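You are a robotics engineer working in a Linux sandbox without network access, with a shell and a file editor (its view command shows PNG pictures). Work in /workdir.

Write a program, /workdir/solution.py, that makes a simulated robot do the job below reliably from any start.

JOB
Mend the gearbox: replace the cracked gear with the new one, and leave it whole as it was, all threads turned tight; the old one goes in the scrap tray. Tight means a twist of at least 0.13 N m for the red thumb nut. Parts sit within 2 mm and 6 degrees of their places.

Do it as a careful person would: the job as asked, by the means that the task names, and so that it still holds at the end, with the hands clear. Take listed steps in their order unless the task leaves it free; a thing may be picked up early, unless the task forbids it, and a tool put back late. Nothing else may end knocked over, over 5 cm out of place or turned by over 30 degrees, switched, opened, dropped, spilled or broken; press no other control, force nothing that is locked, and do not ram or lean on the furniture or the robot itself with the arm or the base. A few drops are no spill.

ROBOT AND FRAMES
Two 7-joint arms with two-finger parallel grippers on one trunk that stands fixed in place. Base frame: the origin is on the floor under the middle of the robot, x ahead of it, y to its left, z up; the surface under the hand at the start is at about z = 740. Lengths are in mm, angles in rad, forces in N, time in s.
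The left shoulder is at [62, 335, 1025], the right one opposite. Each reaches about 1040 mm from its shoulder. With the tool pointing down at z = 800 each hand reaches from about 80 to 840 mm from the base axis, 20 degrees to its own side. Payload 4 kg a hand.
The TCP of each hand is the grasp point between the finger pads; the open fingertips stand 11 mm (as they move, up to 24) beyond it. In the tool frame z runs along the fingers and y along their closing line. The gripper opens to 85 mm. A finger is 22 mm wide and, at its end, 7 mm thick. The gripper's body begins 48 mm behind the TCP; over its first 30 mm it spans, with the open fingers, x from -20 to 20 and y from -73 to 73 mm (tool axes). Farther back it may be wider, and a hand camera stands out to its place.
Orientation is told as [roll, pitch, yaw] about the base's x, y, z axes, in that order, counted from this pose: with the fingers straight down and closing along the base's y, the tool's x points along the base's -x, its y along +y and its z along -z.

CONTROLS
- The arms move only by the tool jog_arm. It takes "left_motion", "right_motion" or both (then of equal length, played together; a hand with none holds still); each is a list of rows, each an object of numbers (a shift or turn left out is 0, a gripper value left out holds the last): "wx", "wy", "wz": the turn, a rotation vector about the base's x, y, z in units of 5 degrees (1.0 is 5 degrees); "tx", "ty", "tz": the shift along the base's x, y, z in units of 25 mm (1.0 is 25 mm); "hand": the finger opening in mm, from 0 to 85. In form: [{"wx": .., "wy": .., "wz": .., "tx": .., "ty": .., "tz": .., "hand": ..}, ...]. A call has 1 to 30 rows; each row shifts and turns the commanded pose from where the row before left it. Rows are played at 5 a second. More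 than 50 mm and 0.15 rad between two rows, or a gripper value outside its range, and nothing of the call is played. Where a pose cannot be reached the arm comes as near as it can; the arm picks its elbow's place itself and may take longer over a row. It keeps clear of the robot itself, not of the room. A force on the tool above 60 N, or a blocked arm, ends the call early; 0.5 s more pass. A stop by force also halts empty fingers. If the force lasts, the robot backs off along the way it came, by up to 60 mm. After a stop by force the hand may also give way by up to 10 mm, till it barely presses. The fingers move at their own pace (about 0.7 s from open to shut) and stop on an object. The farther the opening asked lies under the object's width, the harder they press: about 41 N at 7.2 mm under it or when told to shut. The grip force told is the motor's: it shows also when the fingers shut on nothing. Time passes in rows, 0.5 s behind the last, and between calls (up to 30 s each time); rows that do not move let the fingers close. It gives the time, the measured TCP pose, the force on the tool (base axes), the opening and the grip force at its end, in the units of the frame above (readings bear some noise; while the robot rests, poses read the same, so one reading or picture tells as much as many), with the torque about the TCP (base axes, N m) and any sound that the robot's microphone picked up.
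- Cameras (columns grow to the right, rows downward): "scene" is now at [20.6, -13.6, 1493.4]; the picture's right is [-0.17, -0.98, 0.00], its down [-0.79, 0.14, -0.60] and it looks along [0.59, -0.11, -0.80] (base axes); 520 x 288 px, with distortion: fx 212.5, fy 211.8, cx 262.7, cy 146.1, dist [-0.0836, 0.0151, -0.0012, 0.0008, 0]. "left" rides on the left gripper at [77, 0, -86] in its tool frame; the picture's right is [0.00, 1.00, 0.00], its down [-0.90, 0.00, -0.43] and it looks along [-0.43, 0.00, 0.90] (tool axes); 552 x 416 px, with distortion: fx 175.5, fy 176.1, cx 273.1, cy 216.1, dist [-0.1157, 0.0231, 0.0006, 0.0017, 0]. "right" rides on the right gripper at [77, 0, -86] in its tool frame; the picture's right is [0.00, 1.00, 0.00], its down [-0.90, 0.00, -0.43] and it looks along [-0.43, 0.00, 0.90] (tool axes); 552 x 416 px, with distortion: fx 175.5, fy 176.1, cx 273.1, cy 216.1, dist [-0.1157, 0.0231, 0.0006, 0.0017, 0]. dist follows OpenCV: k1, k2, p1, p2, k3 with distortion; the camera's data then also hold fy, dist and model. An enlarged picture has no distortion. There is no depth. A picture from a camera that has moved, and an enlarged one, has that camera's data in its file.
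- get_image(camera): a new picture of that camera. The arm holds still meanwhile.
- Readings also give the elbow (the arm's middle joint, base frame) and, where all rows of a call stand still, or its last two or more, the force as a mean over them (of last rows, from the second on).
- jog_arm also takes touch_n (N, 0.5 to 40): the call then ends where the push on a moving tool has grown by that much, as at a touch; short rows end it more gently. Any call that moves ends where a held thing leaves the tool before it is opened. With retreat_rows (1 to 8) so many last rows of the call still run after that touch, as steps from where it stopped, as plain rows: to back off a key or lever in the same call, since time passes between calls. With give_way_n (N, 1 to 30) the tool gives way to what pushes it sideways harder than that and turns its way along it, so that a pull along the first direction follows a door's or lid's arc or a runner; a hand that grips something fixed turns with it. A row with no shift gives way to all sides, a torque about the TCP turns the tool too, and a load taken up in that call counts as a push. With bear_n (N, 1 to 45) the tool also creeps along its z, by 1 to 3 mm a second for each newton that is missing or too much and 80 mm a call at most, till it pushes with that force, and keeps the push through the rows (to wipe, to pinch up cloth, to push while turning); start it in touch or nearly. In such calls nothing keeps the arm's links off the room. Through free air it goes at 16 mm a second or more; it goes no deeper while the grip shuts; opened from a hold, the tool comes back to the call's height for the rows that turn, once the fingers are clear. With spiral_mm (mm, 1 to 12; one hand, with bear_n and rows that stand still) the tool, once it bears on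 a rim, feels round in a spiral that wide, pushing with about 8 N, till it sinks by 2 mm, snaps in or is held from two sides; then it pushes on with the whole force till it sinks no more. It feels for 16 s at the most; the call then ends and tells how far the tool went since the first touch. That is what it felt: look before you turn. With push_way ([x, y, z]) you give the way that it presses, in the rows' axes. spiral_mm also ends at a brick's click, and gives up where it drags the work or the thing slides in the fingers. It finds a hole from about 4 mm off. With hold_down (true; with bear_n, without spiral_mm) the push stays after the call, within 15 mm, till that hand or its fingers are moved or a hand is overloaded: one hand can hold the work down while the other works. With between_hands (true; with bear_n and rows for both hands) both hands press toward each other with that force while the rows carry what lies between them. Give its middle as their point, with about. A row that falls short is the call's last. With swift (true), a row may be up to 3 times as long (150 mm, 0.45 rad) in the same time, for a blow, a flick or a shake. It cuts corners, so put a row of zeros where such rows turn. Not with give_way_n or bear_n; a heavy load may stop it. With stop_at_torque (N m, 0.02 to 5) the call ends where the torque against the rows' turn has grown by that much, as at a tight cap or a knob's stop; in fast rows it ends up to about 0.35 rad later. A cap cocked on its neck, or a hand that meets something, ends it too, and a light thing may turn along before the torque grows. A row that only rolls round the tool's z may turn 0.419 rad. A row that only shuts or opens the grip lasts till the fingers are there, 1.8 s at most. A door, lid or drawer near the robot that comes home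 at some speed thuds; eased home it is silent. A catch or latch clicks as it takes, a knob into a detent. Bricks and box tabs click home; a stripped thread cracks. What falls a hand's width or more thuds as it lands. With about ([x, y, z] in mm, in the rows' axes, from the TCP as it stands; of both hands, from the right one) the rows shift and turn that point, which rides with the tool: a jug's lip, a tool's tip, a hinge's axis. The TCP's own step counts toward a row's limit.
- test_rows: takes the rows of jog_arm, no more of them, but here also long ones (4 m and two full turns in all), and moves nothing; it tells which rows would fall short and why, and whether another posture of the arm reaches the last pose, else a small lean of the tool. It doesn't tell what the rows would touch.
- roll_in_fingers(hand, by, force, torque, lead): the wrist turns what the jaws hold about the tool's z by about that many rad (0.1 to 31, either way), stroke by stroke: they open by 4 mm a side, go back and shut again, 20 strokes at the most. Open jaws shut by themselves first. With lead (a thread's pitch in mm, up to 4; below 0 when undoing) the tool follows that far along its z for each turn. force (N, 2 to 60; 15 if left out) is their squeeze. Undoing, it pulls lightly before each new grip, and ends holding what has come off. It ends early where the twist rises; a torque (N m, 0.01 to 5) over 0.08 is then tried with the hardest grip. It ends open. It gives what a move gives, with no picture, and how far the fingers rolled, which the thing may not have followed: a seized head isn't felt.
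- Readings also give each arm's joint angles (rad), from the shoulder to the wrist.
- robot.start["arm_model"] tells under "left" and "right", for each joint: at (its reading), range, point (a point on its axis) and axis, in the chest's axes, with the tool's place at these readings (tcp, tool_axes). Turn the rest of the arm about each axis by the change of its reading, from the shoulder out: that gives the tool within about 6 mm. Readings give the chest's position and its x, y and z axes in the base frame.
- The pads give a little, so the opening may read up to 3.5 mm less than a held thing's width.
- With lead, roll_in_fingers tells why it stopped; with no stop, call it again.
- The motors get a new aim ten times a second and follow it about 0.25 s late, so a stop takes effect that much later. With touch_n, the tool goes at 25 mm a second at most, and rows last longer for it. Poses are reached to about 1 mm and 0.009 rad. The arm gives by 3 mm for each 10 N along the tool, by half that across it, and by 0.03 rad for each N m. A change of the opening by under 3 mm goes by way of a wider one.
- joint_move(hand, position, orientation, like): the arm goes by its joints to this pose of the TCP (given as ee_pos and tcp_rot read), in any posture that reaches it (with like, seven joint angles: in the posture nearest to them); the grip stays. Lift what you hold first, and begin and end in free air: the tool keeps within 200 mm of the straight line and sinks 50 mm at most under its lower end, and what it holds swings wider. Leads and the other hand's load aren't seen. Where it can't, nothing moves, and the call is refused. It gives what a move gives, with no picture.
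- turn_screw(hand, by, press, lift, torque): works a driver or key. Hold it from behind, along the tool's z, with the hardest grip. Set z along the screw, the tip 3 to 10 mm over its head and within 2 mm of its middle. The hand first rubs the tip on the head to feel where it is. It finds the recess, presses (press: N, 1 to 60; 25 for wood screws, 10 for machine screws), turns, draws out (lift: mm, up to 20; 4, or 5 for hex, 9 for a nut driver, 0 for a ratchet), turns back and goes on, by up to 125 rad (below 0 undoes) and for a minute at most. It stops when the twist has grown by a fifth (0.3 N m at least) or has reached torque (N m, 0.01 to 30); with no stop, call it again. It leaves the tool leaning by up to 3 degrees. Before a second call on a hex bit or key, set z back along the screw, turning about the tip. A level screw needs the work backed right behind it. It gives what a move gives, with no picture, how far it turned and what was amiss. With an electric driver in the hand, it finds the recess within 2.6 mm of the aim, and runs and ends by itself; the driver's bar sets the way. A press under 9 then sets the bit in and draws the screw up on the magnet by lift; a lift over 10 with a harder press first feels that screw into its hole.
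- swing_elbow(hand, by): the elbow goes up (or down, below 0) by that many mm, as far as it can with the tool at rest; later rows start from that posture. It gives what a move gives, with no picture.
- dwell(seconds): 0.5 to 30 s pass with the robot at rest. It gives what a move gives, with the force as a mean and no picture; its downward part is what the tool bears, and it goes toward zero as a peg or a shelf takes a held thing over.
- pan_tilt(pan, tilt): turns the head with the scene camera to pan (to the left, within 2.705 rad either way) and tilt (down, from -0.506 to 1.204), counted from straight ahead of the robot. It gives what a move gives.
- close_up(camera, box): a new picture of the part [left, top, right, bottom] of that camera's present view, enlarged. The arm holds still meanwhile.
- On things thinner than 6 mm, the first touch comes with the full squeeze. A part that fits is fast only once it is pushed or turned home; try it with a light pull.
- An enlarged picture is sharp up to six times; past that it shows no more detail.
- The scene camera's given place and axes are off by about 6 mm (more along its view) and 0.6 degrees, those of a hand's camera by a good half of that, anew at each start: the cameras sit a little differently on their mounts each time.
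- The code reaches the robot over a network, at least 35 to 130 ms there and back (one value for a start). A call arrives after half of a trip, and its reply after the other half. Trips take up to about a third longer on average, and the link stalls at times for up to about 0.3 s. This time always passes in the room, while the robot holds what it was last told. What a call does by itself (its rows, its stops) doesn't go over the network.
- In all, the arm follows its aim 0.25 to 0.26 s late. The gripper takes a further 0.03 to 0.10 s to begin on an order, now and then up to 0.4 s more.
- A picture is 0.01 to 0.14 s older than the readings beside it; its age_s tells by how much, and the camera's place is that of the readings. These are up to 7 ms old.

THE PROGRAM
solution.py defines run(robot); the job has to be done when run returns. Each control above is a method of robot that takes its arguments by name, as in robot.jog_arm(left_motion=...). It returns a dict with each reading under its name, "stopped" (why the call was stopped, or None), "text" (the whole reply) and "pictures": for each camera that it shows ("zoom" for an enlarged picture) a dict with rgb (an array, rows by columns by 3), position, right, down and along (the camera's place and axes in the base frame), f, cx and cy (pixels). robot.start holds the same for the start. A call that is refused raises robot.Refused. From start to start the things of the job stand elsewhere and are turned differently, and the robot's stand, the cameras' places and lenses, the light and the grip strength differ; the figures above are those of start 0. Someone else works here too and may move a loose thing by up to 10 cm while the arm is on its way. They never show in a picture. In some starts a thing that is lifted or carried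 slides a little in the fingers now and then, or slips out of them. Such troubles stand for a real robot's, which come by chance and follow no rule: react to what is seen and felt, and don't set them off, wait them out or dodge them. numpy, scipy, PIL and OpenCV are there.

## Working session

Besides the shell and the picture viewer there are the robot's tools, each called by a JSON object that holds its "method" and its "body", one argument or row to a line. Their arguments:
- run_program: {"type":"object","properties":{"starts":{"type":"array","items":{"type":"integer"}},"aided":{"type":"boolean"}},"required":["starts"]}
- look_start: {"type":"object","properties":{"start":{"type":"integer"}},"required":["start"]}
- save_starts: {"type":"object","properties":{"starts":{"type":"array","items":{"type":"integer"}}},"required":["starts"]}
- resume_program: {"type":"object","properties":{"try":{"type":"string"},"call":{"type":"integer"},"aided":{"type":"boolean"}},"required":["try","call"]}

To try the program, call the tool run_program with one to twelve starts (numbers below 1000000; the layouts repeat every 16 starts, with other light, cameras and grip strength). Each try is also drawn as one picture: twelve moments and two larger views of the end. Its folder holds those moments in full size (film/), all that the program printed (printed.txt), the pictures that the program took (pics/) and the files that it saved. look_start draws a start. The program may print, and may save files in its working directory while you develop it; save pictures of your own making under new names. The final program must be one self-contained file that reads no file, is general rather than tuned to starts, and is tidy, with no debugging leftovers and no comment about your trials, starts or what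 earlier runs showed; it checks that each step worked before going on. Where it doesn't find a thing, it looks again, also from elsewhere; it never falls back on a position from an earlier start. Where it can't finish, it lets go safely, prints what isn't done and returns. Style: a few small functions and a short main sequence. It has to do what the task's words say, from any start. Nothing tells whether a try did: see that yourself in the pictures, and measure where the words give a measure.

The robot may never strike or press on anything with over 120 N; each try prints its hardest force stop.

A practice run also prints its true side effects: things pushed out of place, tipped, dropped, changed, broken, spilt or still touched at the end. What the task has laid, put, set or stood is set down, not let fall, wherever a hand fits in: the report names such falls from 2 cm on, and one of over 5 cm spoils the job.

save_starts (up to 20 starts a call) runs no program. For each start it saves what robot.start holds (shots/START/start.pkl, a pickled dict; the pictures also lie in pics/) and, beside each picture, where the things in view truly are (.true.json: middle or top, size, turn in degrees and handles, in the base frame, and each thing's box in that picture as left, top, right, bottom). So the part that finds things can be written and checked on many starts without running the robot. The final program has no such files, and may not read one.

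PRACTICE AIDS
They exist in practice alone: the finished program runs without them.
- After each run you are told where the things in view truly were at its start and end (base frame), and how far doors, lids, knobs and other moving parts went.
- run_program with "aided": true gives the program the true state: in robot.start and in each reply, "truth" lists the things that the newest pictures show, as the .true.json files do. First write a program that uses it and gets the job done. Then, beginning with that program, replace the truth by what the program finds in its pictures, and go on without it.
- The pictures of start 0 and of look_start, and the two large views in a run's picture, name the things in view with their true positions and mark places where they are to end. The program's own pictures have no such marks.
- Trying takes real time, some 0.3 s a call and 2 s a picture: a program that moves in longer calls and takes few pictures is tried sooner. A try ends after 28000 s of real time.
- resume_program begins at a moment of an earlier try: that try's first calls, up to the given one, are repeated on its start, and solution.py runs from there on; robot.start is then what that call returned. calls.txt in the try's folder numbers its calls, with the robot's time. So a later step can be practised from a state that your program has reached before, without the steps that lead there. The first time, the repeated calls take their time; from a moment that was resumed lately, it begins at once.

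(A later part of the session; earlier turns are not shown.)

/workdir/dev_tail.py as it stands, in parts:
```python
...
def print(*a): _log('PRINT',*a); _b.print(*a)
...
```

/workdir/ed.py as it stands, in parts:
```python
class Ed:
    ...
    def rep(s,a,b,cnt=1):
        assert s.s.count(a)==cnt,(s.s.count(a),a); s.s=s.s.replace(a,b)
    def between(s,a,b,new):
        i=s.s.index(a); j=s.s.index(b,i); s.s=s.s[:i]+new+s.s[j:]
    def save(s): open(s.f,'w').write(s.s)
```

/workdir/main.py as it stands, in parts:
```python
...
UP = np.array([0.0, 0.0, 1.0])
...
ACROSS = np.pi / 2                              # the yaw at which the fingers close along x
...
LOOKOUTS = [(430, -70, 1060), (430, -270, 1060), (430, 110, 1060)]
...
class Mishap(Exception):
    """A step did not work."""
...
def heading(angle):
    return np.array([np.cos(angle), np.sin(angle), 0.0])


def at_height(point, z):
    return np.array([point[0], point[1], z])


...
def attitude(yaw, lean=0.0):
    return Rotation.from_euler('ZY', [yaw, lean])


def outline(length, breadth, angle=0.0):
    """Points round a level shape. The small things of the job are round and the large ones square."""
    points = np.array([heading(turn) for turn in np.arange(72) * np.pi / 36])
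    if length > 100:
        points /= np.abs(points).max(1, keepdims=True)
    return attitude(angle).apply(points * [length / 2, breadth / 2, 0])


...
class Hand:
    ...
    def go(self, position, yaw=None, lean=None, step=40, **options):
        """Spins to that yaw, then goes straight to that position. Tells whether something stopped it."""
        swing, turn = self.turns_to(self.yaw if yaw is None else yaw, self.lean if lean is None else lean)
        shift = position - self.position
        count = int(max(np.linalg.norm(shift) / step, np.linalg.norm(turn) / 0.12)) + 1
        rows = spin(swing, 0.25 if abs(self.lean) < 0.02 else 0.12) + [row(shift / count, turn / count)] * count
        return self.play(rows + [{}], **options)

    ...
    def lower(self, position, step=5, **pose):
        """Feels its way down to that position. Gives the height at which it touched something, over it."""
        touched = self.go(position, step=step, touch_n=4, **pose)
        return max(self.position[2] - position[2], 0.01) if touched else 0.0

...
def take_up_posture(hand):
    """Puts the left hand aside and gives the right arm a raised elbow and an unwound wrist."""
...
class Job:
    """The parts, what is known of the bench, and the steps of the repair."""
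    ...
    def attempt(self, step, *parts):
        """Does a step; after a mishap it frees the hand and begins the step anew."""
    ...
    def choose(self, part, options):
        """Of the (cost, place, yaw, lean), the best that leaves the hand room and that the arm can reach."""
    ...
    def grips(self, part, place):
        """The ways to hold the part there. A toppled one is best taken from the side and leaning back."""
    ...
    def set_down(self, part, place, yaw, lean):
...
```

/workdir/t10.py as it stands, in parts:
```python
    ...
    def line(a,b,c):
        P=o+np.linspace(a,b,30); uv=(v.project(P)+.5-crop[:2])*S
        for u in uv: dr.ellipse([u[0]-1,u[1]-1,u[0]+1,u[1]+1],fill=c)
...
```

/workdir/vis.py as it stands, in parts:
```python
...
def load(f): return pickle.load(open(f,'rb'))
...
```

```bash
cd /workdir && cat dev_tail.py; echo -------; cat inj_tail.py; echo ------; cat inj.py; echo -----; cat ed.py; ls runs | tail -20
```

```text
# ---- development only
import pickle as _pk, builtins as _b, sys as _sys, time as _time, traceback as _tb
_LOG=open('log.txt','w',buffering=1)
def _log(*a): _b.print(*a,file=_LOG)
def print(*a): _log('PRINT',*a); _b.print(*a)
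class _Spy:
    def __init__(s,robot): s.r=robot; s.start=robot.start; s.Refused=robot.Refused; s.n=0; s.c=0; s.last=robot.start
    def __getattr__(s,name):
        def call(**k):
            f=_sys._getframe(1); st=[]
            while f and f.f_code.co_name!='_run':
                if f.f_code.co_name not in('play','attempt','run','<genexpr>'): st.append(f.f_code.co_name)
                if f.f_code.co_name in('take_off','put_on','scrap'): st[-1]=st[-1]+':'+(f.f_locals.get('part') or f.f_locals.get('gear')).name.split()[0]
                f=f.f_back
            st='>'.join(st[::-1])
            r=getattr(s.r,name)(**k); s.c+=1
            if name in('close_up','get_image'):
                s.n+=1; fn='%03d_%s.pkl'%(s.n,st.replace('>','-').replace(':','_'))
                _pk.dump(dict(pic=list(r['pictures'].values())[0],truth=r.get('truth'),mount=_JOB[0].hand.mount,origin=_JOB[0].origin,yaw=_JOB[0].yaw,r={a:v for a,v in s.last.items() if a not in('pictures','truth','arm_model')}),open(fn,'wb'))
                _log(s.c,'PIC',fn,k.get('box'))
            elif name=='test_rows':
                _log(s.c,'TEST',r['text'][:110].replace('\n',' '))
            else:
                s.last=r; h='right'
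                known=('ee_pos','tcp_rot','contact_force','mean force','moment','grip_width','finger_force','joint angles','elbow','chest','head pan','t:','joints allow')
                extra=[l[:130].replace('the force on the tool changed by as much as was asked; the commanded pose now','touch') for l in r['text'].split('\n') if not any(x in l[:32] for x in known)]
                _log(s.c,st,r['t'],r[h+'_ee_pos'],r[h+'_tcp_rot'],'F',r.get(h+'_mean force',r[h+'_contact_force']),'Mz',r[h+'_moment'][2],'w',r[h+'_grip_width'],r[h+'_finger_force'],'j7',r[h+'_joint angles'][6],'el',np.round(r[h+'_elbow']).astype(int).tolist(),extra or '')
            return r
        return call
_JOB=[]
_init=Job.__init__
def _i(s,robot): _JOB.append(s); _init(s,robot)
Job.__init__=_i
def _wrap(cls,name,after):
    f=getattr(cls,name)
    def g(s,*a,**k):
        r=f(s,*a,**k); _log('  #',name,after(s,r,*a)); return r
    g.__name__=name; setattr(cls,name,g)
_wrap(Job,'find_gearbox',lambda s,r:(s.origin.round(2).tolist(),round(s.yaw,4),s.hand.mount.round(4).tolist(),s.new.place.round().tolist(),s.tray.place.round().tolist()))
_wrap(Job,'close_in',lambda s,r,p,g:(p.name,r,p.place.round(1).tolist(),round(p.angle,3),p.toppled))
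_wrap(Job,'peek',lambda s,r,p:(p.name,r,p.place.round(1).tolist()))
_wrap(Job,'choose',lambda s,r,p,o:(p.name,s.local(r[0]).round().tolist(),np.round(r[1:],2).tolist(),'crowd',round(crowding(s.obstacles(p),p,*r)/60,1)))
_main=run
def _run(robot):
    try: _main(_Spy(robot))
    except Exception: _log(_tb.format_exc()); raise
    finally: _log('cpu',_time.process_time())
run=_run
-------

# ---- fault injection (development only)
import random as _rd
_ARM={'on':None}
_attempt=Job.attempt
def _att(s,step,*parts):
    if parts:
        _rd.seed(str((s.origin.round(3).tolist(),step.__name__,parts[0].name,parts[0].along)))
        _ARM['on']=_rd.choice(['rise']*2+['follow']*6+['lower']*2) if _rd.random()<_P.get(parts[0].name,1) else None
        if step.__name__=='put_on' and _ARM['on']=='lower': _ARM['on']='follow'
    return _attempt(s,step,*parts)
_att.__name__='attempt'; Job.attempt=_att
_P={}
_play=Hand.play
def play(s,rows,**o):
    f=_sys._getframe(1); st=[]
    while f: st.append(f.f_code.co_name); f=f.f_back
    if s.load and _ARM['on'] in st and ('carry' in st or 'set_down' in st):
        k=_rd.randrange(max(len(rows)-1,1)); _ARM['on']=None
        rows=[dict(r) for r in rows[:k+3]][:28]; k=min(k,len(rows)-1); rows[k]['hand']=s.reading['right_grip_width']+5
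        rows+=[{},{'hand':0.0}]
        _log('INJECT',s.load.name,st[:3],k,len(rows))
    return _play(s,rows,**o)
Hand.play=play
def print(*a): _log('PRINT',*a)
------
import sys,glob,re,numpy as np
from vis import load
def truth_of(f,name):
    d=load(f); T=d['truth'] or []
    T=T if isinstance(T,list) else T['things']
    o=d['origin']; out=[]
    for t in T:
        if name.split()[-1 if name in('thumb nut','sleeve','bar') else 0] in t['name'] and 'centre' in t and 'lead' not in t['name']:
            c=np.array(t['centre'])-o; out.append([int(round(c[1])),int(round(-c[0])),int(round(c[2]))])
    return out
for run in sorted(sum([glob.glob('runs/'+a+'*') for a in sys.argv[1:]],[])):
    print('==',run[5:]); cur=None; line=[]; want=False
    def flush():
        if line:
            o=[]; 
            for x in line:
                if o and o[-1][0]==x: o[-1][1]+=1
                else: o.append([x,1])
            s=' '.join(x+('x%d'%n if n>1 else '') for x,n in o); print('  ',s[:int(__import__('os').environ.get('W',330))])
    for l in open(run+'/log.txt'):
        if l.startswith('INJECT'):
            flush(); cur=l[7:l.index('[')].strip(); line=[cur.split()[0].upper(),'@'+('rise' if 'rise' in l else 'fol' if 'follow' in l else 'low')]; want=2
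        elif not cur: continue
        elif want==2 and re.match(r'\d+ \S+ [\d.]+ \[',l):
            line.append('#'+l.split()[0]+' '+l.split()[1].split(':')[0][5:]+' z%d'%(eval(re.search(r'\[.*?\]',l)[0])[2]-740)); want=1
        elif ' PIC ' in l and want:
            t=truth_of(run+'/'+l.split()[2],cur)
            if t: line.append('TRUE'+str(t).replace(' ','')+'p'+l.split()[2][:3]); want=0
        elif l.startswith('PRINT'):
            x=l[6:].strip()
            for k,v in (('slipped','slip'),('missed','miss'),('not in sight','unseen'),('fresh','fresh'),('blocked','blocked'),('no way','noway'),('in the way','inway'),('Stopped','STOP'),('mended','DONE'),('go down','nodown'),('catch','nocatch'),('not in the tray','nottray'),('too near','RAKE')):
                if k in x and ('Stopped' not in x or v=='STOP'): line.append(v); break
            else:
                if not l.startswith('PRINT  '): line.append('"'+x+'"')
        elif '# close_in' in l and cur in l:
            if 'True, [' in l: line.append('seen'+('T' if l.strip().endswith('True)') or l.strip().endswith('True_)') else ''))
        elif '# peek' in l: line.append('peek'+('+' if 'True' in l else '-'))
        elif '# choose' in l and cur in l:
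            v=re.findall(r'-?\d+\.\d+',l.replace('np.float64','')); line.append('c(%d,%d,%d y%s l%s%s)'%(float(v[0]),float(v[1]),float(v[2]),v[3],v[4],' CR'+v[5] if float(v[5]) else ''))
    flush()
-----
class Ed:
    def __init__(s,f='main.py'): s.f=f; s.s=open(f).read()
    def rep(s,a,b,cnt=1):
        assert s.s.count(a)==cnt,(s.s.count(a),a); s.s=s.s.replace(a,b)
    def between(s,a,b,new):
        i=s.s.index(a); j=s.s.index(b,i); s.s=s.s[:i]+new+s.s[j:]
    def save(s): open(s.f,'w').write(s.s)
019_start8
020_start1
021_start44
021_start45
021_start46
021_start47
022_start0
022_start1
022_start11
022_start14
022_start2
022_start4
022_start7
022_start8
023_start0
023_start1
023_start11
023_start14
023_start4
023_start7
```

```bash
cd /workdir && ls runs/023_start14 runs/023_start11 | head -60; cat f.sh; cat pl.py; cat pm.py
```

```text
runs/023_start11:
001__att-g-find_gearbox-survey.pkl
002__att-g-find_gearbox-survey.pkl
003__att-g-find_gearbox-survey.pkl
004__att-g-find_gearbox-calibrate-look.pkl
005__att-g-find_gearbox-calibrate-look.pkl
006__att-g-find_gearbox-calibrate-look.pkl
007__att-g-find_gearbox-calibrate-look.pkl
008__att-g-find_gearbox-calibrate-look.pkl
009__att-g-find_gearbox-calibrate-look.pkl
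010__att-g-find_gearbox-calibrate-look.pkl
011__att-g-find_gearbox-calibrate-look.pkl
012__att-g-find_gearbox-calibrate-look.pkl
013__att-g-find_gearbox-nut_top-look.pkl
014__att-g-find_gearbox-nut_top-look.pkl
015__att-take_off_thumb-grasp-locate-g-close_in-sight-look.pkl
016__att-take_off_thumb-grasp-locate-g-close_in-sight-look.pkl
017__att-take_off_thumb-grasp-locate-g-close_in-sight-look.pkl
018__att-take_off_bar-grasp-locate-g-close_in-sight-look.pkl
019__att-take_off_sleeve-grasp-locate-g-close_in-sight-look.pkl
020__att-take_off_sleeve-grasp-locate-g-close_in-sight-look.pkl
021__att-scrap_cracked-locate-g-close_in-sight-look.pkl
022__att-scrap_cracked-locate-g-close_in-sight-look.pkl
023__att-scrap_cracked-locate-g-close_in-sight-look.pkl
024__att-scrap_cracked-take-grasp-locate-g-close_in-sight-look.pkl
025__att-scrap_cracked-locate-g-close_in-sight-look.pkl
026__att-scrap_cracked-take-grasp-locate-g-close_in-sight-look.pkl
027__att-scrap_cracked-locate-g-close_in-sight-look.pkl
028__att-scrap_cracked-g-close_in-sight-look.pkl
029__att-scrap_cracked-g-close_in-sight-look.pkl
030__att-put_on_new-take-grasp-locate-g-close_in-sight-look.pkl
031__att-put_on_new-take-grasp-locate-g-close_in-sight-look.pkl
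032__att-put_on_green-take-grasp-locate-g-close_in-sight-look.pkl
033__att-put_on_green-take-grasp-locate-g-close_in-sight-look.pkl
034__att-put_on_green-take-grasp-locate-guesses-survey.pkl
035__att-put_on_green-take-grasp-locate-guesses-survey.pkl
036__att-put_on_green-take-grasp-locate-guesses-survey.pkl
037__att-put_on_green-take-grasp-locate-g-close_in-sight-look.pkl
038__att-put_on_green-take-grasp-locate-g-close_in-sight-look.pkl
039__att-put_on_green-take-grasp-locate-g-close_in-sight-look.pkl
040__att-put_on_sleeve-take-grasp-locate-g-close_in-sight-look.pkl
041__att-put_on_sleeve-take-grasp-locate-g-close_in-sight-look.pkl
042__att-put_on_sleeve-take-grasp-locate-g-close_in-sight-look.pkl
043__att-put_on_sleeve-take-grasp-locate-g-close_in-sight-look.pkl
044__att-put_on_sleeve-take-grasp-locate-guesses-survey.pkl
045__att-put_on_sleeve-take-grasp-locate-guesses-survey.pkl
046__att-put_on_sleeve-take-grasp-locate-guesses-survey.pkl
047__att-put_on_sleeve-take-grasp-locate-g-close_in-sight-look.pkl
048__att-put_on_sleeve-take-grasp-locate-g-close_in-sight-look.pkl
049__att-put_on_sleeve-take-grasp-locate-g-close_in-sight-look.pkl
050__att-put_on_sleeve-take-grasp-locate-g-close_in-sight-look.pkl
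051__att-put_on_bar-take-grasp-locate-g-close_in-sight-look.pkl
052__att-put_on_bar-take-grasp-locate-g-close_in-sight-look.pkl
053__att-put_on_thumb-take-grasp-locate-g-close_in-sight-look.pkl
054__att-put_on_thumb-take-grasp-locate-g-close_in-sight-look.pkl
055__att-put_on_thumb-take-grasp-locate-g-close_in-sight-look.pkl
056__att-put_on_thumb-take-grasp-locate-g-close_in-sight-look.pkl
057__att-put_on_thumb-take-grasp-locate-g-close_in-sight-look.pkl
058__att-put_on_thumb-take-grasp-locate-g-close_in-sight-look.pkl
059__att-put_on_thumb-take-grasp-locate-g-close_in-sight-look.pkl
f () 
{ 
    awk -v a=$2 -v b=$3 '($1+0>=a&&$1+0<=b){p=1} ($1+0>b){p=0} p' runs/$1/log.txt | grep -v "settle\|PIC\|TEST" | sed -e 's/np.float64//g' -e 's/ j7 .* el \[[^]]*\]//' -e 's/, / /g' -e "s/the commanded pose.*//" -e "s/lies on the row.*//" -e 's/_att>//' -e 's/ Mz [^ ]*//' | cut -c1-170
}
# plan views around the true place: pl.py out name run/picprefix along aside height ...
import sys,glob
from main import *
from vis import load
from PIL import Image,ImageDraw
ims=[]
for a in sys.argv[2:]:
    run,al,asd,h,half=a.split(','); best=None
    for f in sorted(glob.glob('runs/'+run.split('/')[0]+'/*sight*.pkl')):
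        if int(f.split('/')[-1][:3])<int(run.split('/')[1]): continue
        d=load(f); v=View(d['pic'],d['mount']); c=d['origin']+[-float(asd),float(al),float(h)]
        px=v.project(c); H,Wd=d['pic']['rgb'].shape[:2]
        if 20<px[0]<Wd-20 and 20<px[1]<H-20 and (best is None or apart(v.origin,c)<best[0]-3): best=(apart(v.origin,c),v,c,f)
    if best is None: print('none',a); continue
    rgb,_=best[1].plan(best[2],float(half),float(half)/160); im=Image.fromarray(np.clip(rgb,0,255).astype(np.uint8)[:320,:320]); ImageDraw.Draw(im).text((2,2),best[3][5:22]+' d%d'%best[0],fill='yellow'); ims.append(im)
m=Image.new('RGB',(320*min(4,len(ims)),320*((len(ims)+3)//4)))
for k,i in enumerate(ims): m.paste(i,(320*(k%4),320*(k//4)))
m.save(sys.argv[1])
import sys,pickle,glob
from PIL import Image, ImageDraw
out=sys.argv[1]; cols=int(sys.argv[2]); sc=float(sys.argv[3]); fs=sys.argv[4:]
ims=[Image.fromarray(pickle.load(open(f,'rb'))['pic']['rgb']) for f in fs]
ims=[i.resize((int(i.width*sc),int(i.height*sc)),Image.LANCZOS) for i in ims]
w=max(i.width for i in ims); h=max(i.height for i in ims)
m=Image.new('RGB',(w*cols,h*((len(ims)+cols-1)//cols)))
for k,i in enumerate(ims):
    ImageDraw.Draw(i).text((3,3),'/'.join(fs[k].split('/')[-2:]),fill=(255,255,0))
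    m.paste(i,(w*(k%cols),h*(k//cols)))
m.save(out)
```

```bash
cd /workdir && grep -n "INJECT\|PRINT" runs/023_start14/log.txt | tail -14; . ./f.sh; n=$(grep -n "nut does not catch" runs/023_start14/log.txt | head -1 | cut -d: -f1); sed -n "$((n-32)),\$p" runs/023_start14/log.txt | grep "start_thread\|PRINT\|roll" | grep -v "settle\|TEST\|carry" | sed -e 's/np.float64//g' -e 's/ j7 .* el \[[^]]*\]//' -e 's/, / /g' -e "s/the commanded pose.*//" -e 's/_att>put_on:thumb>screw_on>start_thread//' | cut -c1-150 | tail -60
```

```text
732:PRINT the bar needs a fresh grip
783:INJECT thumb nut ['follow', 'carry', 'start_thread'] 1 6
785:PRINT the thumb nut slipped out of the fingers
798:PRINT the fingers missed the thumb nut
878:INJECT thumb nut ['go', 'rise', 'carry'] 2 6
880:PRINT the thumb nut slipped out of the fingers
889:PRINT the fingers missed the thumb nut
923:PRINT the thumb nut does not catch its thread
959:PRINT the thumb nut does not catch its thread
990:PRINT the thumb nut does not catch its thread
1026:PRINT the thumb nut does not catch its thread
1052:PRINT the thumb nut slipped out of the fingers
1065:PRINT the fingers missed the thumb nut
1132:PRINT The gearbox is mended and the cracked gear lies in the scrap tray.
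811 >lower>go 1505.3 [434.4 42.7 861.8] [0.002 0.0 2.951] F [0.0 -0.5 -0.1] Mz 0.06 w 18.9 39.8 ["stopped in row 7 (right hand): touch lies on the row
812  1509.5 [434.2 42.5 857.2] [0.002 0.005 0.551] F [-1.4 -2.1 5.2] Mz 0.03 w 18.9 39.6 
813 >tug 1510.8 [434.1 42.6 858.5] [0.002 0.005 0.551] F [-0.19 -0.37 0.09] Mz -0.01 w 18.9 39.9 
814 >tug>go 1512.2 [434.4 43.2 866.8] [0.002 0.004 0.551] F [0.1 0.9 -0.1] Mz -0.01 w 18.9 40.0 
818 >lower>go 1519.4 [434.3 41.2 857.2] [-0.003 -0.002 2.948] F [0.9 2.4 1.5] Mz 0.01 w 19.3 39.8 
PRINT the thumb nut does not catch its thread
844 >lower>go 1564.3 [434.2 42.5 862.1] [0.0 0.002 2.957] F [0.3 0.1 1.1] Mz 0.0 w 19.6 39.5 ["stopped in row 6 (right hand): touch lies on the row's 
845  1568.5 [434.5 41.8 857.3] [-0.004 -0.003 0.555] F [-1.0 0.5 6.2] Mz 0.03 w 19.6 40.4 
846 >tug 1569.8 [434.4 42.1 858.4] [-0.004 -0.002 0.555] F [-0.57 -0.14 -0.02] Mz -0.01 w 19.6 40.3 
847 >tug>go 1571.2 [434.5 42.0 866.3] [-0.002 -0.002 0.555] F [0.2 -0.1 0.5] Mz 0.0 w 19.6 39.9 
850 >lower>go 1577.4 [433.0 42.2 857.8] [0.0 0.0 2.946] F [0.0 1.5 0.6] Mz -0.03 w 18.8 39.8 
PRINT the thumb nut does not catch its thread
877 >lower>go 1623.4 [434.4 42.4 858.0] [0.002 -0.003 2.951] F [0.1 -0.2 -0.7] Mz -0.01 w 19.8 39.4 
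PRINT the thumb nut does not catch its thread
900 >lower>go 1665.4 [435.1 43.7 863.0] [0.0 -0.004 2.953] F [0.2 -0.4 0.8] Mz 0.03 w 19.6 39.5 ["stopped in row 6 (right hand): touch lies on the row
901  1669.6 [436.8 44.6 863.1] [-0.002 -0.003 0.552] F [0.1 -0.4 5.4] Mz 0.03 w 19.6 39.7 
902 >tug 1670.8 [435.6 43.8 863.9] [-0.002 0.0 0.551] F [0.01 -0.26 0.08] Mz 0.01 w 19.6 39.8 
903 >tug>go 1672.2 [435.4 44.4 871.5] [-0.002 0.002 0.551] F [0.1 0.8 0.1] Mz 0.01 w 19.6 39.5 
909 >lower>go 1681.7 [434.1 41.5 857.7] [0.0 0.001 2.958] F [0.4 1.3 1.0] Mz 0.03 w 19.6 40.0 
PRINT the thumb nut does not catch its thread
PRINT the thumb nut slipped out of the fingers
PRINT the fingers missed the thumb nut
965 >lower>go 1773.8 [433.9 41.9 862.5] [-0.002 0.0 2.953] F [-0.4 0.4 0.8] Mz -0.01 w 19.2 40.1 ["stopped in row 6 (right hand): touch lies on the ro
966  1778.0 [434.0 41.8 862.2] [0.003 0.0 0.557] F [-0.3 -1.9 5.3] Mz 0.01 w 19.2 40.0 
967 >tug 1779.2 [434.0 41.8 862.2] [0.003 -0.002 0.557] F [2.59 -0.44 -2.36] Mz -0.01 w 19.2 39.6 
968 >tug 1780.0 [434.0 41.8 862.2] [0.003 0.0 0.558] F [-1.4 -1.7 5.4] Mz 0.01 w 19.2 40.1 
999 _att>put_on:thumb>screw_on 1894.4 [433.8 42.2 858.1] [0.0 0.0 1.065] F [0.13 0.13 0.19] Mz 0.0 w 27.7 0.0 ['fingers rolled: 2.007' 'strokes: 3']
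1002 _att>put_on:thumb>screw_on 1913.1 [434.0 41.9 857.6] [-0.004 0.0 1.986] F [0.14 -0.08 0.12] Mz 0.01 w 29.5 0.0 ['fingers rolled: 0.96' 'strokes: 
1005 _att>put_on:thumb>screw_on 1926.5 [433.9 42.3 857.8] [0.005 0.005 1.976] F [0.38 0.02 -0.21] Mz -0.01 w 28.3 0.2 ['fingers rolled: 0.017' 'stroke
PRINT The gearbox is mended and the cracked gear lies in the scrap tray.
```

```bash
cd /workdir && python3 - <<'E'
from vis import load
import glob
for run in ('023_start14','023_start11'):
  for f in sorted(glob.glob(f'runs/{run}/05[3-9]*.pkl')+glob.glob(f'runs/{run}/06*.pkl')):
    d=load(f); T=d['truth'] or []
    T=T if isinstance(T,list) else T['things']
    print(f[5:21],[ {k:v for k,v in t.items() if k not in('box','boxes','name')} for t in T if 'nut' in t['name']])
E
ls runs/023_start14 | grep -v pkl
```

```text
023_start14/053_ [{'centre': [334.0, 150.0, 746.0], 'size': [20.0, 20.0, 12.0], 'yaw': -77.0, 'tilt': 0, 'foot_top_z': [740.0, 752.0]}, {'centre': [238.0, -66.0, 746.0], 'size': [20.0, 20.0, 12.0], 'yaw': -39.0, 'tilt': 0, 'foot_top_z': [740.0, 752.0]}]
023_start14/054_ [{'centre': [334.0, 150.0, 746.0], 'size': [20.0, 20.0, 12.0], 'yaw': -77.0, 'tilt': 0, 'foot_top_z': [740.0, 752.0]}, {'centre': [238.0, -66.0, 746.0], 'size': [20.0, 20.0, 12.0], 'yaw': -39.0, 'tilt': 0, 'foot_top_z': [740.0, 752.0]}]
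023_start14/055_ [{'centre': [334.0, 150.0, 746.0], 'size': [20.0, 20.0, 12.0], 'yaw': -77.0, 'tilt': 0, 'foot_top_z': [740.0, 752.0]}, {'centre': [434.0, -162.0, 836.0], 'size': [20.0, 20.0, 12.0], 'yaw': -16.0, 'tilt': 0, 'foot_top_z': [830.0, 842.0]}]
023_start14/056_ [{'centre': [361.0, 155.0, 746.0], 'size': [20.0, 20.0, 12.0], 'yaw': -61.0, 'tilt': 180, 'foot_top_z': [740.0, 752.0]}, {'centre': [434.0, -162.0, 836.0], 'size': [20.0, 20.0, 12.0], 'yaw': -16.0, 'tilt': 0, 'foot_top_z': [830.0, 842.0]}]
023_start14/057_ [{'centre': [361.0, 155.0, 746.0], 'size': [20.0, 20.0, 12.0], 'yaw': -61.0, 'tilt': 180, 'foot_top_z': [740.0, 752.0]}, {'centre': [434.0, -162.0, 836.0], 'size': [20.0, 20.0, 12.0], 'yaw': -16.0, 'tilt': 0, 'foot_top_z': [830.0, 842.0]}]
023_start14/058_ [{'centre': [335.0, 150.0, 746.0], 'size': [20.0, 20.0, 12.0], 'yaw': -2.0, 'tilt': 180, 'foot_top_z': [740.0, 752.0]}, {'centre': [434.0, -162.0, 836.0], 'size': [20.0, 20.0, 12.0], 'yaw': -16.0, 'tilt': 0, 'foot_top_z': [830.0, 842.0]}]
023_start14/059_ []
023_start14/060_ [{'centre': [332.0, 151.0, 746.0], 'size': [20.0, 20.0, 12.0], 'yaw': 129.0, 'tilt': 180, 'foot_top_z': [740.0, 752.0]}, {'centre': [434.0, -162.0, 836.0], 'size': [20.0, 20.0, 12.0], 'yaw': -16.0, 'tilt': 0, 'foot_top_z': [830.0, 842.0]}]
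023_start14/061_ [{'centre': [334.0, 150.0, 746.0], 'size': [20.0, 20.0, 12.0], 'yaw': -152.0, 'tilt': 180, 'foot_top_z': [740.0, 752.0]}, {'centre': [434.0, -162.0, 836.0], 'size': [20.0, 20.0, 12.0], 'yaw': -16.0, 'tilt': 0, 'foot_top_z': [830.0, 842.0]}]
023_start14/062_ [{'centre': [323.0, 138.0, 746.0], 'size': [20.0, 20.0, 12.0], 'yaw': 54.0, 'tilt': 0, 'foot_top_z': [740.0, 752.0]}, {'centre': [434.0, -162.0, 836.0], 'size': [20.0, 20.0, 12.0], 'yaw': -16.0, 'tilt': 0, 'foot_top_z': [830.0, 842.0]}]
023_start14/063_ [{'centre': [323.0, 138.0, 746.0], 'size': [20.0, 20.0, 12.0], 'yaw': 54.0, 'tilt': 0, 'foot_top_z': [740.0, 752.0]}, {'centre': [434.0, -162.0, 836.0], 'size': [20.0, 20.0, 12.0], 'yaw': -16.0, 'tilt': 0, 'foot_top_z': [830.0, 842.0]}]
023_start11/053_ [{'centre': [299.0, 89.0, 746.0], 'size': [20.0, 20.0, 12.0], 'yaw': -157.0, 'tilt': 0, 'foot_top_z': [740.0, 752.0]}, {'centre': [294.0, -2.0, 746.0], 'size': [20.0, 20.0, 12.0], 'yaw': -92.0, 'tilt': 0, 'foot_top_z': [740.0, 752.0]}]
023_start11/054_ [{'centre': [299.0, 89.0, 746.0], 'size': [20.0, 20.0, 12.0], 'yaw': -157.0, 'tilt': 0, 'foot_top_z': [740.0, 752.0]}, {'centre': [315.0, -14.0, 746.0], 'size': [20.0, 20.0, 12.0], 'yaw': -137.0, 'tilt': 180, 'foot_top_z': [740.0, 752.0]}]
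023_start11/055_ [{'centre': [299.0, 89.0, 746.0], 'size': [20.0, 20.0, 12.0], 'yaw': -157.0, 'tilt': 0, 'foot_top_z': [740.0, 752.0]}, {'centre': [315.0, -14.0, 746.0], 'size': [20.0, 20.0, 12.0], 'yaw': -137.0, 'tilt': 180, 'foot_top_z': [740.0, 752.0]}]
023_start11/056_ [{'centre': [299.0, 89.0, 746.0], 'size': [20.0, 20.0, 12.0], 'yaw': -157.0, 'tilt': 0, 'foot_top_z': [740.0, 752.0]}, {'centre': [293.0, -75.0, 746.0], 'size': [20.0, 20.0, 12.0], 'yaw': -58.0, 'tilt': 180, 'foot_top_z': [740.0, 752.0]}]
023_start11/057_ []
023_start11/058_ []
023_start11/059_ []
023_start11/060_ [{'centre': [299.0, 89.0, 746.0], 'size': [20.0, 20.0, 12.0], 'yaw': -157.0, 'tilt': 0, 'foot_top_z': [740.0, 752.0]}, {'centre': [293.0, -75.0, 746.0], 'size': [20.0, 20.0, 12.0], 'yaw': -101.0, 'tilt': 180, 'foot_top_z': [740.0, 752.0]}]
023_start11/061_ []
023_start11/062_ [{'centre': [299.0, 89.0, 746.0], 'size': [20.0, 20.0, 12.0], 'yaw': -157.0, 'tilt': 0, 'foot_top_z': [740.0, 752.0]}, {'centre': [294.0, -75.0, 746.0], 'size': [20.0, 20.0, 12.0], 'yaw': -81.0, 'tilt': 180, 'foot_top_z': [740.0, 752.0]}]
calls.txt
film
film.png
log.txt
pics
printed.txt
solution.py
```

```bash
cd /workdir && cp main.py main_v4.py && python3 - <<'E'
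from ed import Ed
e=Ed()
e.rep("""    toppled: bool = False

""","""    toppled: bool = False
    inverted: bool = False      # it is to be tipped over twice, the same way

""")
e.rep("""    @property
    def opening(self):""","""    @property
    def awry(self):
        return self.toppled or self.inverted

    @property
    def opening(self):""")
e.rep("(1.2 if part.toppled else part.reach)","(1.2 if part.awry else part.reach)")
e.rep("part.place = at_height(self.position, part.place[2])","part.place, part.inverted = at_height(self.position, part.place[2]), False")
e.rep('''"""Where to look for a part: where it was, where wide views show its like, on the deck and in the tray."""''',
      '''"""Where to look for a part: where it was, where wide views show its like, about the deck, in the tray."""''')
e.rep("""        yield from (self.origin + along * heading(self.yaw) for along in (-80, 0, 80))
""","""        yield from self.origin + attitude(self.yaw).apply(list(product((0, -80, 80), (0, 140), [0])))
""")
e.rep("from itertools import permutations","from itertools import permutations, product")
e.rep("""                part.angle = blob.angle + ACROSS * (part.toppled and part.height < part.breadth)
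""","""                turn = blob.angle + ACROSS * (part.toppled and part.height < part.breadth) - part.angle
                part.angle += np.arctan(np.tan(turn))
""")
e.rep("""        hubs = [other.place + other.height * UP + outline(other.width, other.width) for other in others]
""","""        hubs = [other.place + other.height * UP + outline(other.width, other.width) for other in others if other.width]
""")
e.between("    def grips(self","        yaws = part.angle",'''    def grips(self, part, place):
        """The ways to hold the part there. One that is to be tipped is best taken leaning back, from its side."""
        def cost(yaw, lean):
            turn = yaw - part.angle
            skew = abs(np.sin(turn)) + abs(np.sin(2 * turn)) + 5 * (part.inverted and np.cos(turn) < 0)
            return 150 * skew * part.toppled + 200 * abs(lean + 0.42 * part.awry)

''')
e.rep("""        hand.load, self.tilt = part, lean + ACROSS * (part.toppled and lean < -0.33)
        return not (lean or part.toppled or short > 1 or place[2] > self.origin[2] + 1)
""","""        hand.load, self.tilt = part, lean + ACROSS * (part.awry and lean < -0.33)
        return short <= 1 and (part.seated or not (lean or part.awry or place[2] > self.origin[2] + 1))
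""")
e.rep('''        """Sets the held part down on a free spot, upright if the grip allows."""''','''        """Sets the held part down on a free spot; one that lay awry it tips over, if the grip allows."""''')
e.rep("""        self.set_down(part, *self.choose(part, options))

    def slide_on""","""        self.set_down(part, *self.choose(part, options))
        part.inverted &= not (part.toppled and self.tilt > 1)

    def slide_on""")
e.rep("""            if not 2 < hand.lower(tcp, step=3) < 9:
                break
""","""            gap = hand.lower(tcp, step=3)
            if gap < 2:
                nut.inverted = True
                raise Mishap('the thumb nut is upside down')
            if gap > 9:
                break
""")
e.save()
E
cat > flip_tail.py <<'E'

def _flip(robot):
    job=Job(robot); take_up_posture(job.hand); job.attempt(job.find_gearbox)
    for nut in job.nuts:
        job.attempt(job.take_off,nut)
        nut.inverted=True
        job.attempt(job.put_on,nut)
    job.hand.go(np.array(LOOKOUTS[0]), ACROSS, 0.0)
_main=_flip
E
cat main.py dev_tail.py flip_tail.py > solution.py; python3 -c "import solution"; rm -f log.txt; awk 'length>120' main.py
```

```text
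        return [(cost + crowding(obstacles, part, spot, self.yaw), spot) for cost, spot in zip(costs[free], spots[free])]
```

{"method": "run_program", "body": {
  "starts": [0,4,7,11],
  "aided": true
}}

```text
start 0: the program ran to its end; ended at 1338 s after 538 calls; force stops 0; side effects: none; picture: runs/024_start0/film.png
truly, at the start (base frame, mm): white gear middle [584.0, -26.0, 799.0], turned -90.0 degrees; new gear middle [476.0, -207.0, 749.0], turned 113.0 degrees; green gear middle [584.0, -103.0, 808.0], turned -90.0 degrees; bridge bar middle [584.0, -60.0, 826.0], turned -90.0 degrees; red thumb nut middle [584.0, 42.0, 836.0], turned -90.0 degrees; red thumb nut middle [584.0, -162.0, 836.0], turned -90.0 degrees; cracked gear middle [584.0, -64.0, 794.0], turned -90.0 degrees; scrap tray top [609.0, -295.0, 744.0], turned -94.0 degrees; scrap tray middle [609.0, -295.0, 754.0], turned -94.0 degrees; motor pinion middle [584.0, 12.0, 781.0], turned to 0.0 degrees (shut 0.0, open 360.0)
truly, at the end (base frame, mm): white gear middle [584.0, -26.0, 799.0], turned -90.0 degrees; new gear middle [494.0, -268.0, 749.0], turned 116.0 degrees; green gear middle [584.0, -103.0, 808.0], turned -90.0 degrees; bridge bar middle [584.0, -60.0, 826.0], turned -90.0 degrees; red thumb nut middle [584.0, 42.0, 836.0], turned -136.0 degrees; red thumb nut middle [584.0, -162.0, 836.0], turned -93.0 degrees; cracked gear middle [584.0, -64.0, 794.0], turned -90.0 degrees; scrap tray top [609.0, -295.0, 744.0], turned -94.0 degrees; motor pinion middle [584.0, 12.0, 781.0], turned to 0.0 degrees (shut 0.0, open 360.0); black lead middle [442.0, 412.0, 743.0]; blue lead middle [442.0, 572.0, 743.0]; black plug middle [550.0, 457.0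, 745.0], turned -90.0 degrees; black plug middle [550.0, 367.0, 745.0], turned -90.0 degrees; blue plug middle [550.0, 527.0, 745.0], turned -90.0 degrees; scrap tray middle [609.0, -295.0, 754.0], turned -94.0 degrees
truly, parts that move: motor pinion turns from 0 (shut) to 360 (open) degrees: 0 at the start, 0 to 0 on the way, 0 at the end
the thumb nut needs a fresh grip
the thumb nut needs a fresh grip
something is in the way of the thumb nut
the thumb nut is upside down
the thumb nut needs a fresh grip
the thumb nut needs a fresh grip
the thumb nut needs a fresh grip
the thumb nut needs a fresh grip
the thumb nut needs a fresh grip
the thumb nut is upside down
the thumb nut needs a fresh grip
the thumb nut needs a fresh grip
the thumb nut needs a fresh grip

start 4: the program ran to its end; ended at 1252 s after 539 calls; force stops 0; side effects: none; picture: runs/024_start4/film.png
truly, at the start (base frame, mm): white gear middle [484.0, -76.0, 799.0], turned -90.0 degrees; new gear middle [285.0, -353.0, 749.0], turned -80.0 degrees; green gear middle [484.0, -153.0, 808.0], turned -90.0 degrees; bridge bar middle [484.0, -110.0, 826.0], turned -90.0 degrees; red thumb nut middle [484.0, -8.0, 836.0], turned -90.0 degrees; red thumb nut middle [484.0, -212.0, 836.0], turned -90.0 degrees; cracked gear middle [484.0, -114.0, 794.0], turned -90.0 degrees; scrap tray top [359.0, -188.0, 744.0], turned -53.0 degrees; motor pinion middle [484.0, -38.0, 781.0], turned to 0.0 degrees (shut 0.0, open 360.0); scrap tray middle [359.0, -188.0, 754.0], turned -53.0 degrees; gearbox leaflet middle [665.0, -182.0, 873.0], turned -88.0 degrees
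truly, at the end (base frame, mm): white gear middle [484.0, -76.0, 799.0], turned -90.0 degrees; new gear middle [285.0, -353.0, 749.0], turned -80.0 degrees; green gear middle [484.0, -153.0, 808.0], turned -90.0 degrees; bridge bar middle [484.0, -110.0, 826.0], turned -90.0 degrees; red thumb nut middle [484.0, -8.0, 836.0], turned 89.0 degrees; red thumb nut middle [484.0, -212.0, 836.0], turned -104.0 degrees; cracked gear middle [484.0, -114.0, 794.0], turned -90.0 degrees; scrap tray top [359.0, -188.0, 744.0], turned -53.0 degrees; motor pinion middle [484.0, -38.0, 781.0], turned to 0.0 degrees (shut 0.0, open 360.0); scrap tray middle [359.0, -188.0, 754.0], turned -53.0 degrees; gearbox leaflet middle [665.0, -182.0, 873.0], turned -88.0 degrees; black plug middle [450.0, 407.0, 745.0], turned -90.0 degrees; black lead middle [342.0, 362.0, 743.0]; blue plug middle [450.0, 477.0, 745.0], turned -90.0 degrees; blue lead middle [342.0, 522.0, 743.0]; black plug middle [450.0, 317.0, 745.0], turned -90.0 degrees
truly, parts that move: motor pinion turns from 0 (shut) to 360 (open) degrees: 0 at the start, 0 to 0 on the way, 0 at the end
the thumb nut needs a fresh grip
the thumb nut needs a fresh grip
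the thumb nut is upside down
the thumb nut needs a fresh grip
the thumb nut needs a fresh grip
the thumb nut slipped out of the fingers
the fingers missed the thumb nut
the thumb nut needs a fresh grip
the thumb nut needs a fresh grip
the thumb nut is upside down
the thumb nut needs a fresh grip
the thumb nut slipped out of the fingers
the thumb nut needs a fresh grip

start 7: the program ran to its end; ended at 1104 s after 467 calls; force stops 0; side effects: none; picture: runs/024_start7/film.png
truly, at the start (base frame, mm): white gear middle [484.0, -26.0, 799.0], turned -90.0 degrees; new gear middle [442.0, -345.0, 749.0], turned -67.0 degrees; green gear middle [484.0, -102.0, 808.0], turned -90.0 degrees; bridge bar middle [484.0, -60.0, 826.0], turned -90.0 degrees; red thumb nut middle [484.0, 42.0, 836.0], turned -90.0 degrees; red thumb nut middle [484.0, -162.0, 836.0], turned -90.0 degrees; cracked gear middle [484.0, -64.0, 794.0], turned -90.0 degrees; scrap tray top [379.0, -123.0, 744.0], turned -160.0 degrees; motor pinion middle [484.0, 12.0, 781.0], turned to 0.0 degrees (shut 0.0, open 360.0); gearbox leaflet middle [702.0, 42.0, 873.0], turned -91.0 degrees; scrap tray middle [379.0, -123.0, 754.0], turned -160.0 degrees; black plug middle [450.0, 367.0, 745.0], turned -90.0 degrees
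truly, at the end (base frame, mm): white gear middle [484.0, -26.0, 799.0], turned -90.0 degrees; new gear middle [442.0, -345.0, 749.0], turned -67.0 degrees; green gear middle [484.0, -102.0, 808.0], turned -90.0 degrees; bridge bar middle [484.0, -60.0, 826.0], turned -90.0 degrees; red thumb nut middle [484.0, 42.0, 836.0], turned -76.0 degrees; red thumb nut middle [484.0, -162.0, 836.0], turned -106.0 degrees; cracked gear middle [484.0, -64.0, 794.0], turned -90.0 degrees; scrap tray top [379.0, -123.0, 744.0], turned -160.0 degrees; motor pinion middle [484.0, 12.0, 781.0], turned to 0.0 degrees (shut 0.0, open 360.0); scrap tray middle [379.0, -123.0, 754.0], turned -160.0 degrees; gearbox leaflet middle [702.0, 42.0, 873.0], turned -91.0 degrees; black lead middle [341.0, 412.0, 743.0]; black plug middle [450.0, 457.0, 745.0], turned -90.0 degrees; black plug middle [450.0, 367.0, 745.0], turned -90.0 degrees; blue plug middle [450.0, 527.0, 745.0], turned -90.0 degrees; motor stand middle [599.0, 447.0, 806.0], turned -90.0 degrees
truly, parts that move: motor pinion turns from 0 (shut) to 360 (open) degrees: 0 at the start, 0 to 0 on the way, 0 at the end
the thumb nut needs a fresh grip
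the thumb nut needs a fresh grip
the thumb nut is upside down
the thumb nut needs a fresh grip
the thumb nut needs a fresh grip
the thumb nut needs a fresh grip
the thumb nut needs a fresh grip
the thumb nut needs a fresh grip
the thumb nut slipped out of the fingers

start 11: the program ran to its end; ended at 1399 s after 617 calls; force stops 0; side effects: none; picture: runs/024_start11/film.png
truly, at the start (base frame, mm): white gear middle [434.0, -26.0, 799.0], turned -90.0 degrees; new gear middle [273.0, -76.0, 749.0], turned -135.0 degrees; green gear middle [434.0, -103.0, 808.0], turned -90.0 degrees; bridge bar middle [434.0, -60.0, 826.0], turned -90.0 degrees; red thumb nut middle [434.0, 42.0, 836.0], turned -90.0 degrees; red thumb nut middle [434.0, -162.0, 836.0], turned -90.0 degrees; cracked gear middle [434.0, -64.0, 794.0], turned -90.0 degrees; scrap tray top [383.0, -305.0, 744.0], turned 44.0 degrees; gearbox leaflet middle [634.0, 22.0, 873.0], turned -91.0 degrees; scrap tray middle [383.0, -305.0, 754.0], turned 44.0 degrees; motor pinion middle [434.0, 12.0, 781.0], turned to 0.0 degrees (shut 0.0, open 360.0); black plug middle [400.0, 367.0, 745.0], turned -90.0 degrees; motor stand middle [549.0, 447.0, 806.0], turned -90.0 degrees
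truly, at the end (base frame, mm): white gear middle [434.0, -26.0, 799.0], turned -90.0 degrees; new gear middle [273.0, -76.0, 749.0], turned -135.0 degrees; green gear middle [434.0, -103.0, 808.0], turned -90.0 degrees; bridge bar middle [434.0, -60.0, 826.0], turned -90.0 degrees; red thumb nut middle [434.0, 42.0, 836.0], turned -137.0 degrees; red thumb nut middle [434.0, -162.0, 836.0], turned -137.0 degrees; cracked gear middle [434.0, -64.0, 794.0], turned -90.0 degrees; scrap tray top [383.0, -305.0, 744.0], turned 44.0 degrees; motor pinion middle [434.0, 12.0, 781.0], turned to 0.0 degrees (shut 0.0, open 360.0); gearbox leaflet middle [634.0, 22.0, 873.0], turned -91.0 degrees; black plug middle [400.0, 457.0, 745.0], turned -90.0 degrees; black plug middle [400.0, 367.0, 745.0], turned -90.0 degrees; motor stand middle [549.0, 447.0, 806.0], turned -90.0 degrees; black lead middle [292.0, 412.0, 743.0]; blue plug middle [400.0, 527.0, 745.0], turned -90.0 degrees; scrap tray middle [383.0, -305.0, 754.0], turned 44.0 degrees
truly, parts that move: motor pinion turns from 0 (shut) to 360 (open) degrees: 0 at the start, 0 to 0 on the way, 0 at the end
the thumb nut needs a fresh grip
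the thumb nut needs a fresh grip
the thumb nut needs a fresh grip
the thumb nut is upside down
the thumb nut needs a fresh grip
the thumb nut needs a fresh grip
the thumb nut needs a fresh grip
the thumb nut needs a fresh grip
the thumb nut needs a fresh grip
the thumb nut needs a fresh grip
the thumb nut is upside down
the thumb nut needs a fresh grip
the thumb nut needs a fresh grip
the thumb nut needs a fresh grip
```

```bash
cd /workdir && cat > tl.py <<'E'
import sys,glob,re,numpy as np
from vis import load
for run in sorted(glob.glob('runs/'+sys.argv[1]+'*')):
    print('==',run); line=[]
    for l in open(run+'/log.txt'):
        if ' PIC ' in l and 'sight' in l:
            d=load(run+'/'+l.split()[2]); T=d['truth'] or []
            T=T if isinstance(T,list) else T['things']
            t=[(x['tilt']) for x in T if 'nut' in x['name'] and x['centre'][2]<800]
            line.append('T%s'%(t[0] if t else '?'))
        elif '# choose' in l:
            v=re.findall(r'-?\d+\.\d+',l.replace('np.float64','')); line.append('c(%d,%d y%s l%s%s)'%(float(v[0]),float(v[1]),v[3],v[4],' CR'+v[5] if float(v[5]) else ''))
        elif l.startswith('PRINT'):
            line.append(l.split()[-1].upper()+'\n  ')
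        elif 'roll' in l and 'rose' in l: line.append('tight\n')
    print('  ',' '.join(line))
E
python3 tl.py 024; grep -h "leant" runs/024*/log.txt | head
```

```text
== runs/024_start0
   c(-75,140 y2.94 l0.0) T0 c(-74,141 y1.57 l-0.42) GRIP
   c(-75,140 y1.8 l1.15) T90 c(-78,140 y1.82 l-0.42) GRIP
   c(-225,90 y1.8 l1.15) NUT
   c(-15,140 y2.1 l1.15) T180 c(-16,140 y1.57 l0.0) DOWN
   c(-75,140 y2.96 l0.0) T180 c(-75,141 y1.57 l-0.42) GRIP
   c(-75,140 y1.8 l1.15) T90 c(-79,142 y1.78 l-0.42) GRIP
   c(-15,140 y2.1 l1.15) T0 c(-16,140 y1.57 l0.0) tight
 tight
 c(165,130 y2.95 l0.0) T0 c(166,130 y1.57 l-0.42) GRIP
   c(75,140 y2.4 l1.15) T90 c(73,139 y2.36 l-0.3) GRIP
   c(165,130 y1.5 l-0.3) T90 c(166,130 y1.49 l-0.42) GRIP
   c(75,140 y2.4 l1.15) T180 c(73,139 y1.57 l0.0) DOWN
   c(165,130 y2.95 l0.0) T180 c(165,129 y1.57 l-0.42) GRIP
   c(75,140 y2.4 l1.15) T90 c(72,137 y2.36 l-0.3) GRIP
   c(165,130 y1.5 l-0.3) T90 c(165,130 y1.57 l-0.42) GRIP
   c(75,140 y2.4 l1.15) T0 c(75,139 y1.57 l0.0) tight
 tight

== runs/024_start11
   c(60,140 y2.95 l0.0) T0 c(61,140 y1.57 l-0.42) GRIP
   c(60,140 y2.4 l1.15) T90 c(59,139 y2.4 l-0.3) GRIP
   c(120,140 y1.5 l-0.3) T90 c(119,140 y1.5 l-0.42) GRIP
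   c(60,140 y2.4 l1.15) T180 c(58,140 y1.5 l0.0) DOWN
   c(60,140 y2.94 l0.0) T180 c(59,141 y1.57 l-0.42) GRIP
   c(60,140 y2.4 l1.15) T90 c(57,137 y2.36 l-0.3) GRIP
   c(120,140 y1.5 l-0.3) T90 c(120,141 y1.57 l-0.42) GRIP
   c(60,140 y2.4 l1.15) T0 c(59,139 y1.5 l0.0) tight
 tight
 tight
 c(105,140 y2.94 l0.0) T0 c(106,141 y1.57 l-0.42) GRIP
   c(60,140 y2.4 l1.15) T90 c(58,139 y2.36 l-0.3) GRIP
   c(150,140 y1.5 l-0.3) T90 c(151,140 y1.49 l-0.42) GRIP
   c(60,140 y2.4 l1.15) T180 c(60,137 y1.5 l0.0) DOWN
   c(105,140 y2.95 l0.0) T? c(106,141 y1.57 l-0.42) GRIP
   c(60,140 y2.4 l1.15) T90 c(57,138 y2.36 l-0.3) GRIP
   c(150,140 y1.5 l-0.3) T90 c(151,140 y1.51 l-0.42) GRIP
   c(60,140 y2.4 l1.15) T0 c(59,140 y1.57 l0.0) tight
 tight

== runs/024_start4
   c(45,140 y2.95 l0.0) T0 c(45,139 y1.57 l-0.42) GRIP
   c(45,140 y2.1 l1.15) T90 c(41,140 y2.1 l-0.42) GRIP
   c(105,140 y2.4 l1.15) T180 c(104,139 y1.64 l0.0) DOWN
   c(45,140 y2.95 l0.0) T? c(44,141 y1.57 l-0.42) GRIP
   c(45,140 y2.1 l1.15) T90 c(41,136 y2.03 l-0.42) GRIP
   c(105,140 y2.4 l1.15) T0 c(104,138 y1.57 l0.0) FINGERS
   NUT
   T0 T0 c(104,139 y1.57 l0.0) tight
 tight
 c(165,130 y2.94 l0.0) T0 c(164,130 y1.57 l-0.42) GRIP
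   c(75,140 y2.1 l1.15) T90 c(72,138 y2.16 l-0.42) GRIP
   c(165,130 y2.7 l1.15) T180 c(163,131 y1.5 l0.0) DOWN
   c(165,130 y2.96 l0.0) T? c(164,130 y1.57 l-0.42) GRIP
   c(75,140 y2.1 l1.15) FINGERS
   T90 T90 c(54,174 y2.03 l-0.42) GRIP
   c(105,140 y2.4 l1.15) T0 c(103,140 y1.64 l0.0) tight
 tight

== runs/024_start7
   c(30,140 y2.95 l0.0) T0 c(31,141 y1.57 l-0.42) GRIP
   c(30,140 y2.1 l1.15) T90 c(27,138 y2.11 l-0.42) GRIP
   c(90,140 y2.7 l1.15) T180 c(90,138 y1.57 l0.0) DOWN
   c(30,140 y2.96 l0.0) T180 c(29,141 y1.57 l-0.42) GRIP
   c(30,140 y2.1 l1.15) T90 c(26,140 y2.19 l-0.42) GRIP
   c(90,140 y2.7 l1.15) T0 c(89,138 y1.64 l0.0) tight
 tight
 c(165,130 y2.95 l0.0) T0 c(165,132 y1.57 l-0.42) GRIP
   c(75,140 y2.4 l1.15) T90 c(74,138 y2.5 l-0.24) GRIP
   c(165,130 y1.5 l-0.24) T90 c(165,132 y1.52 l-0.42) GRIP
   c(75,140 y2.4 l1.15) FINGERS
   T0 T0 c(137,134 y1.5 l0.0) tight
 tight
 tight
```

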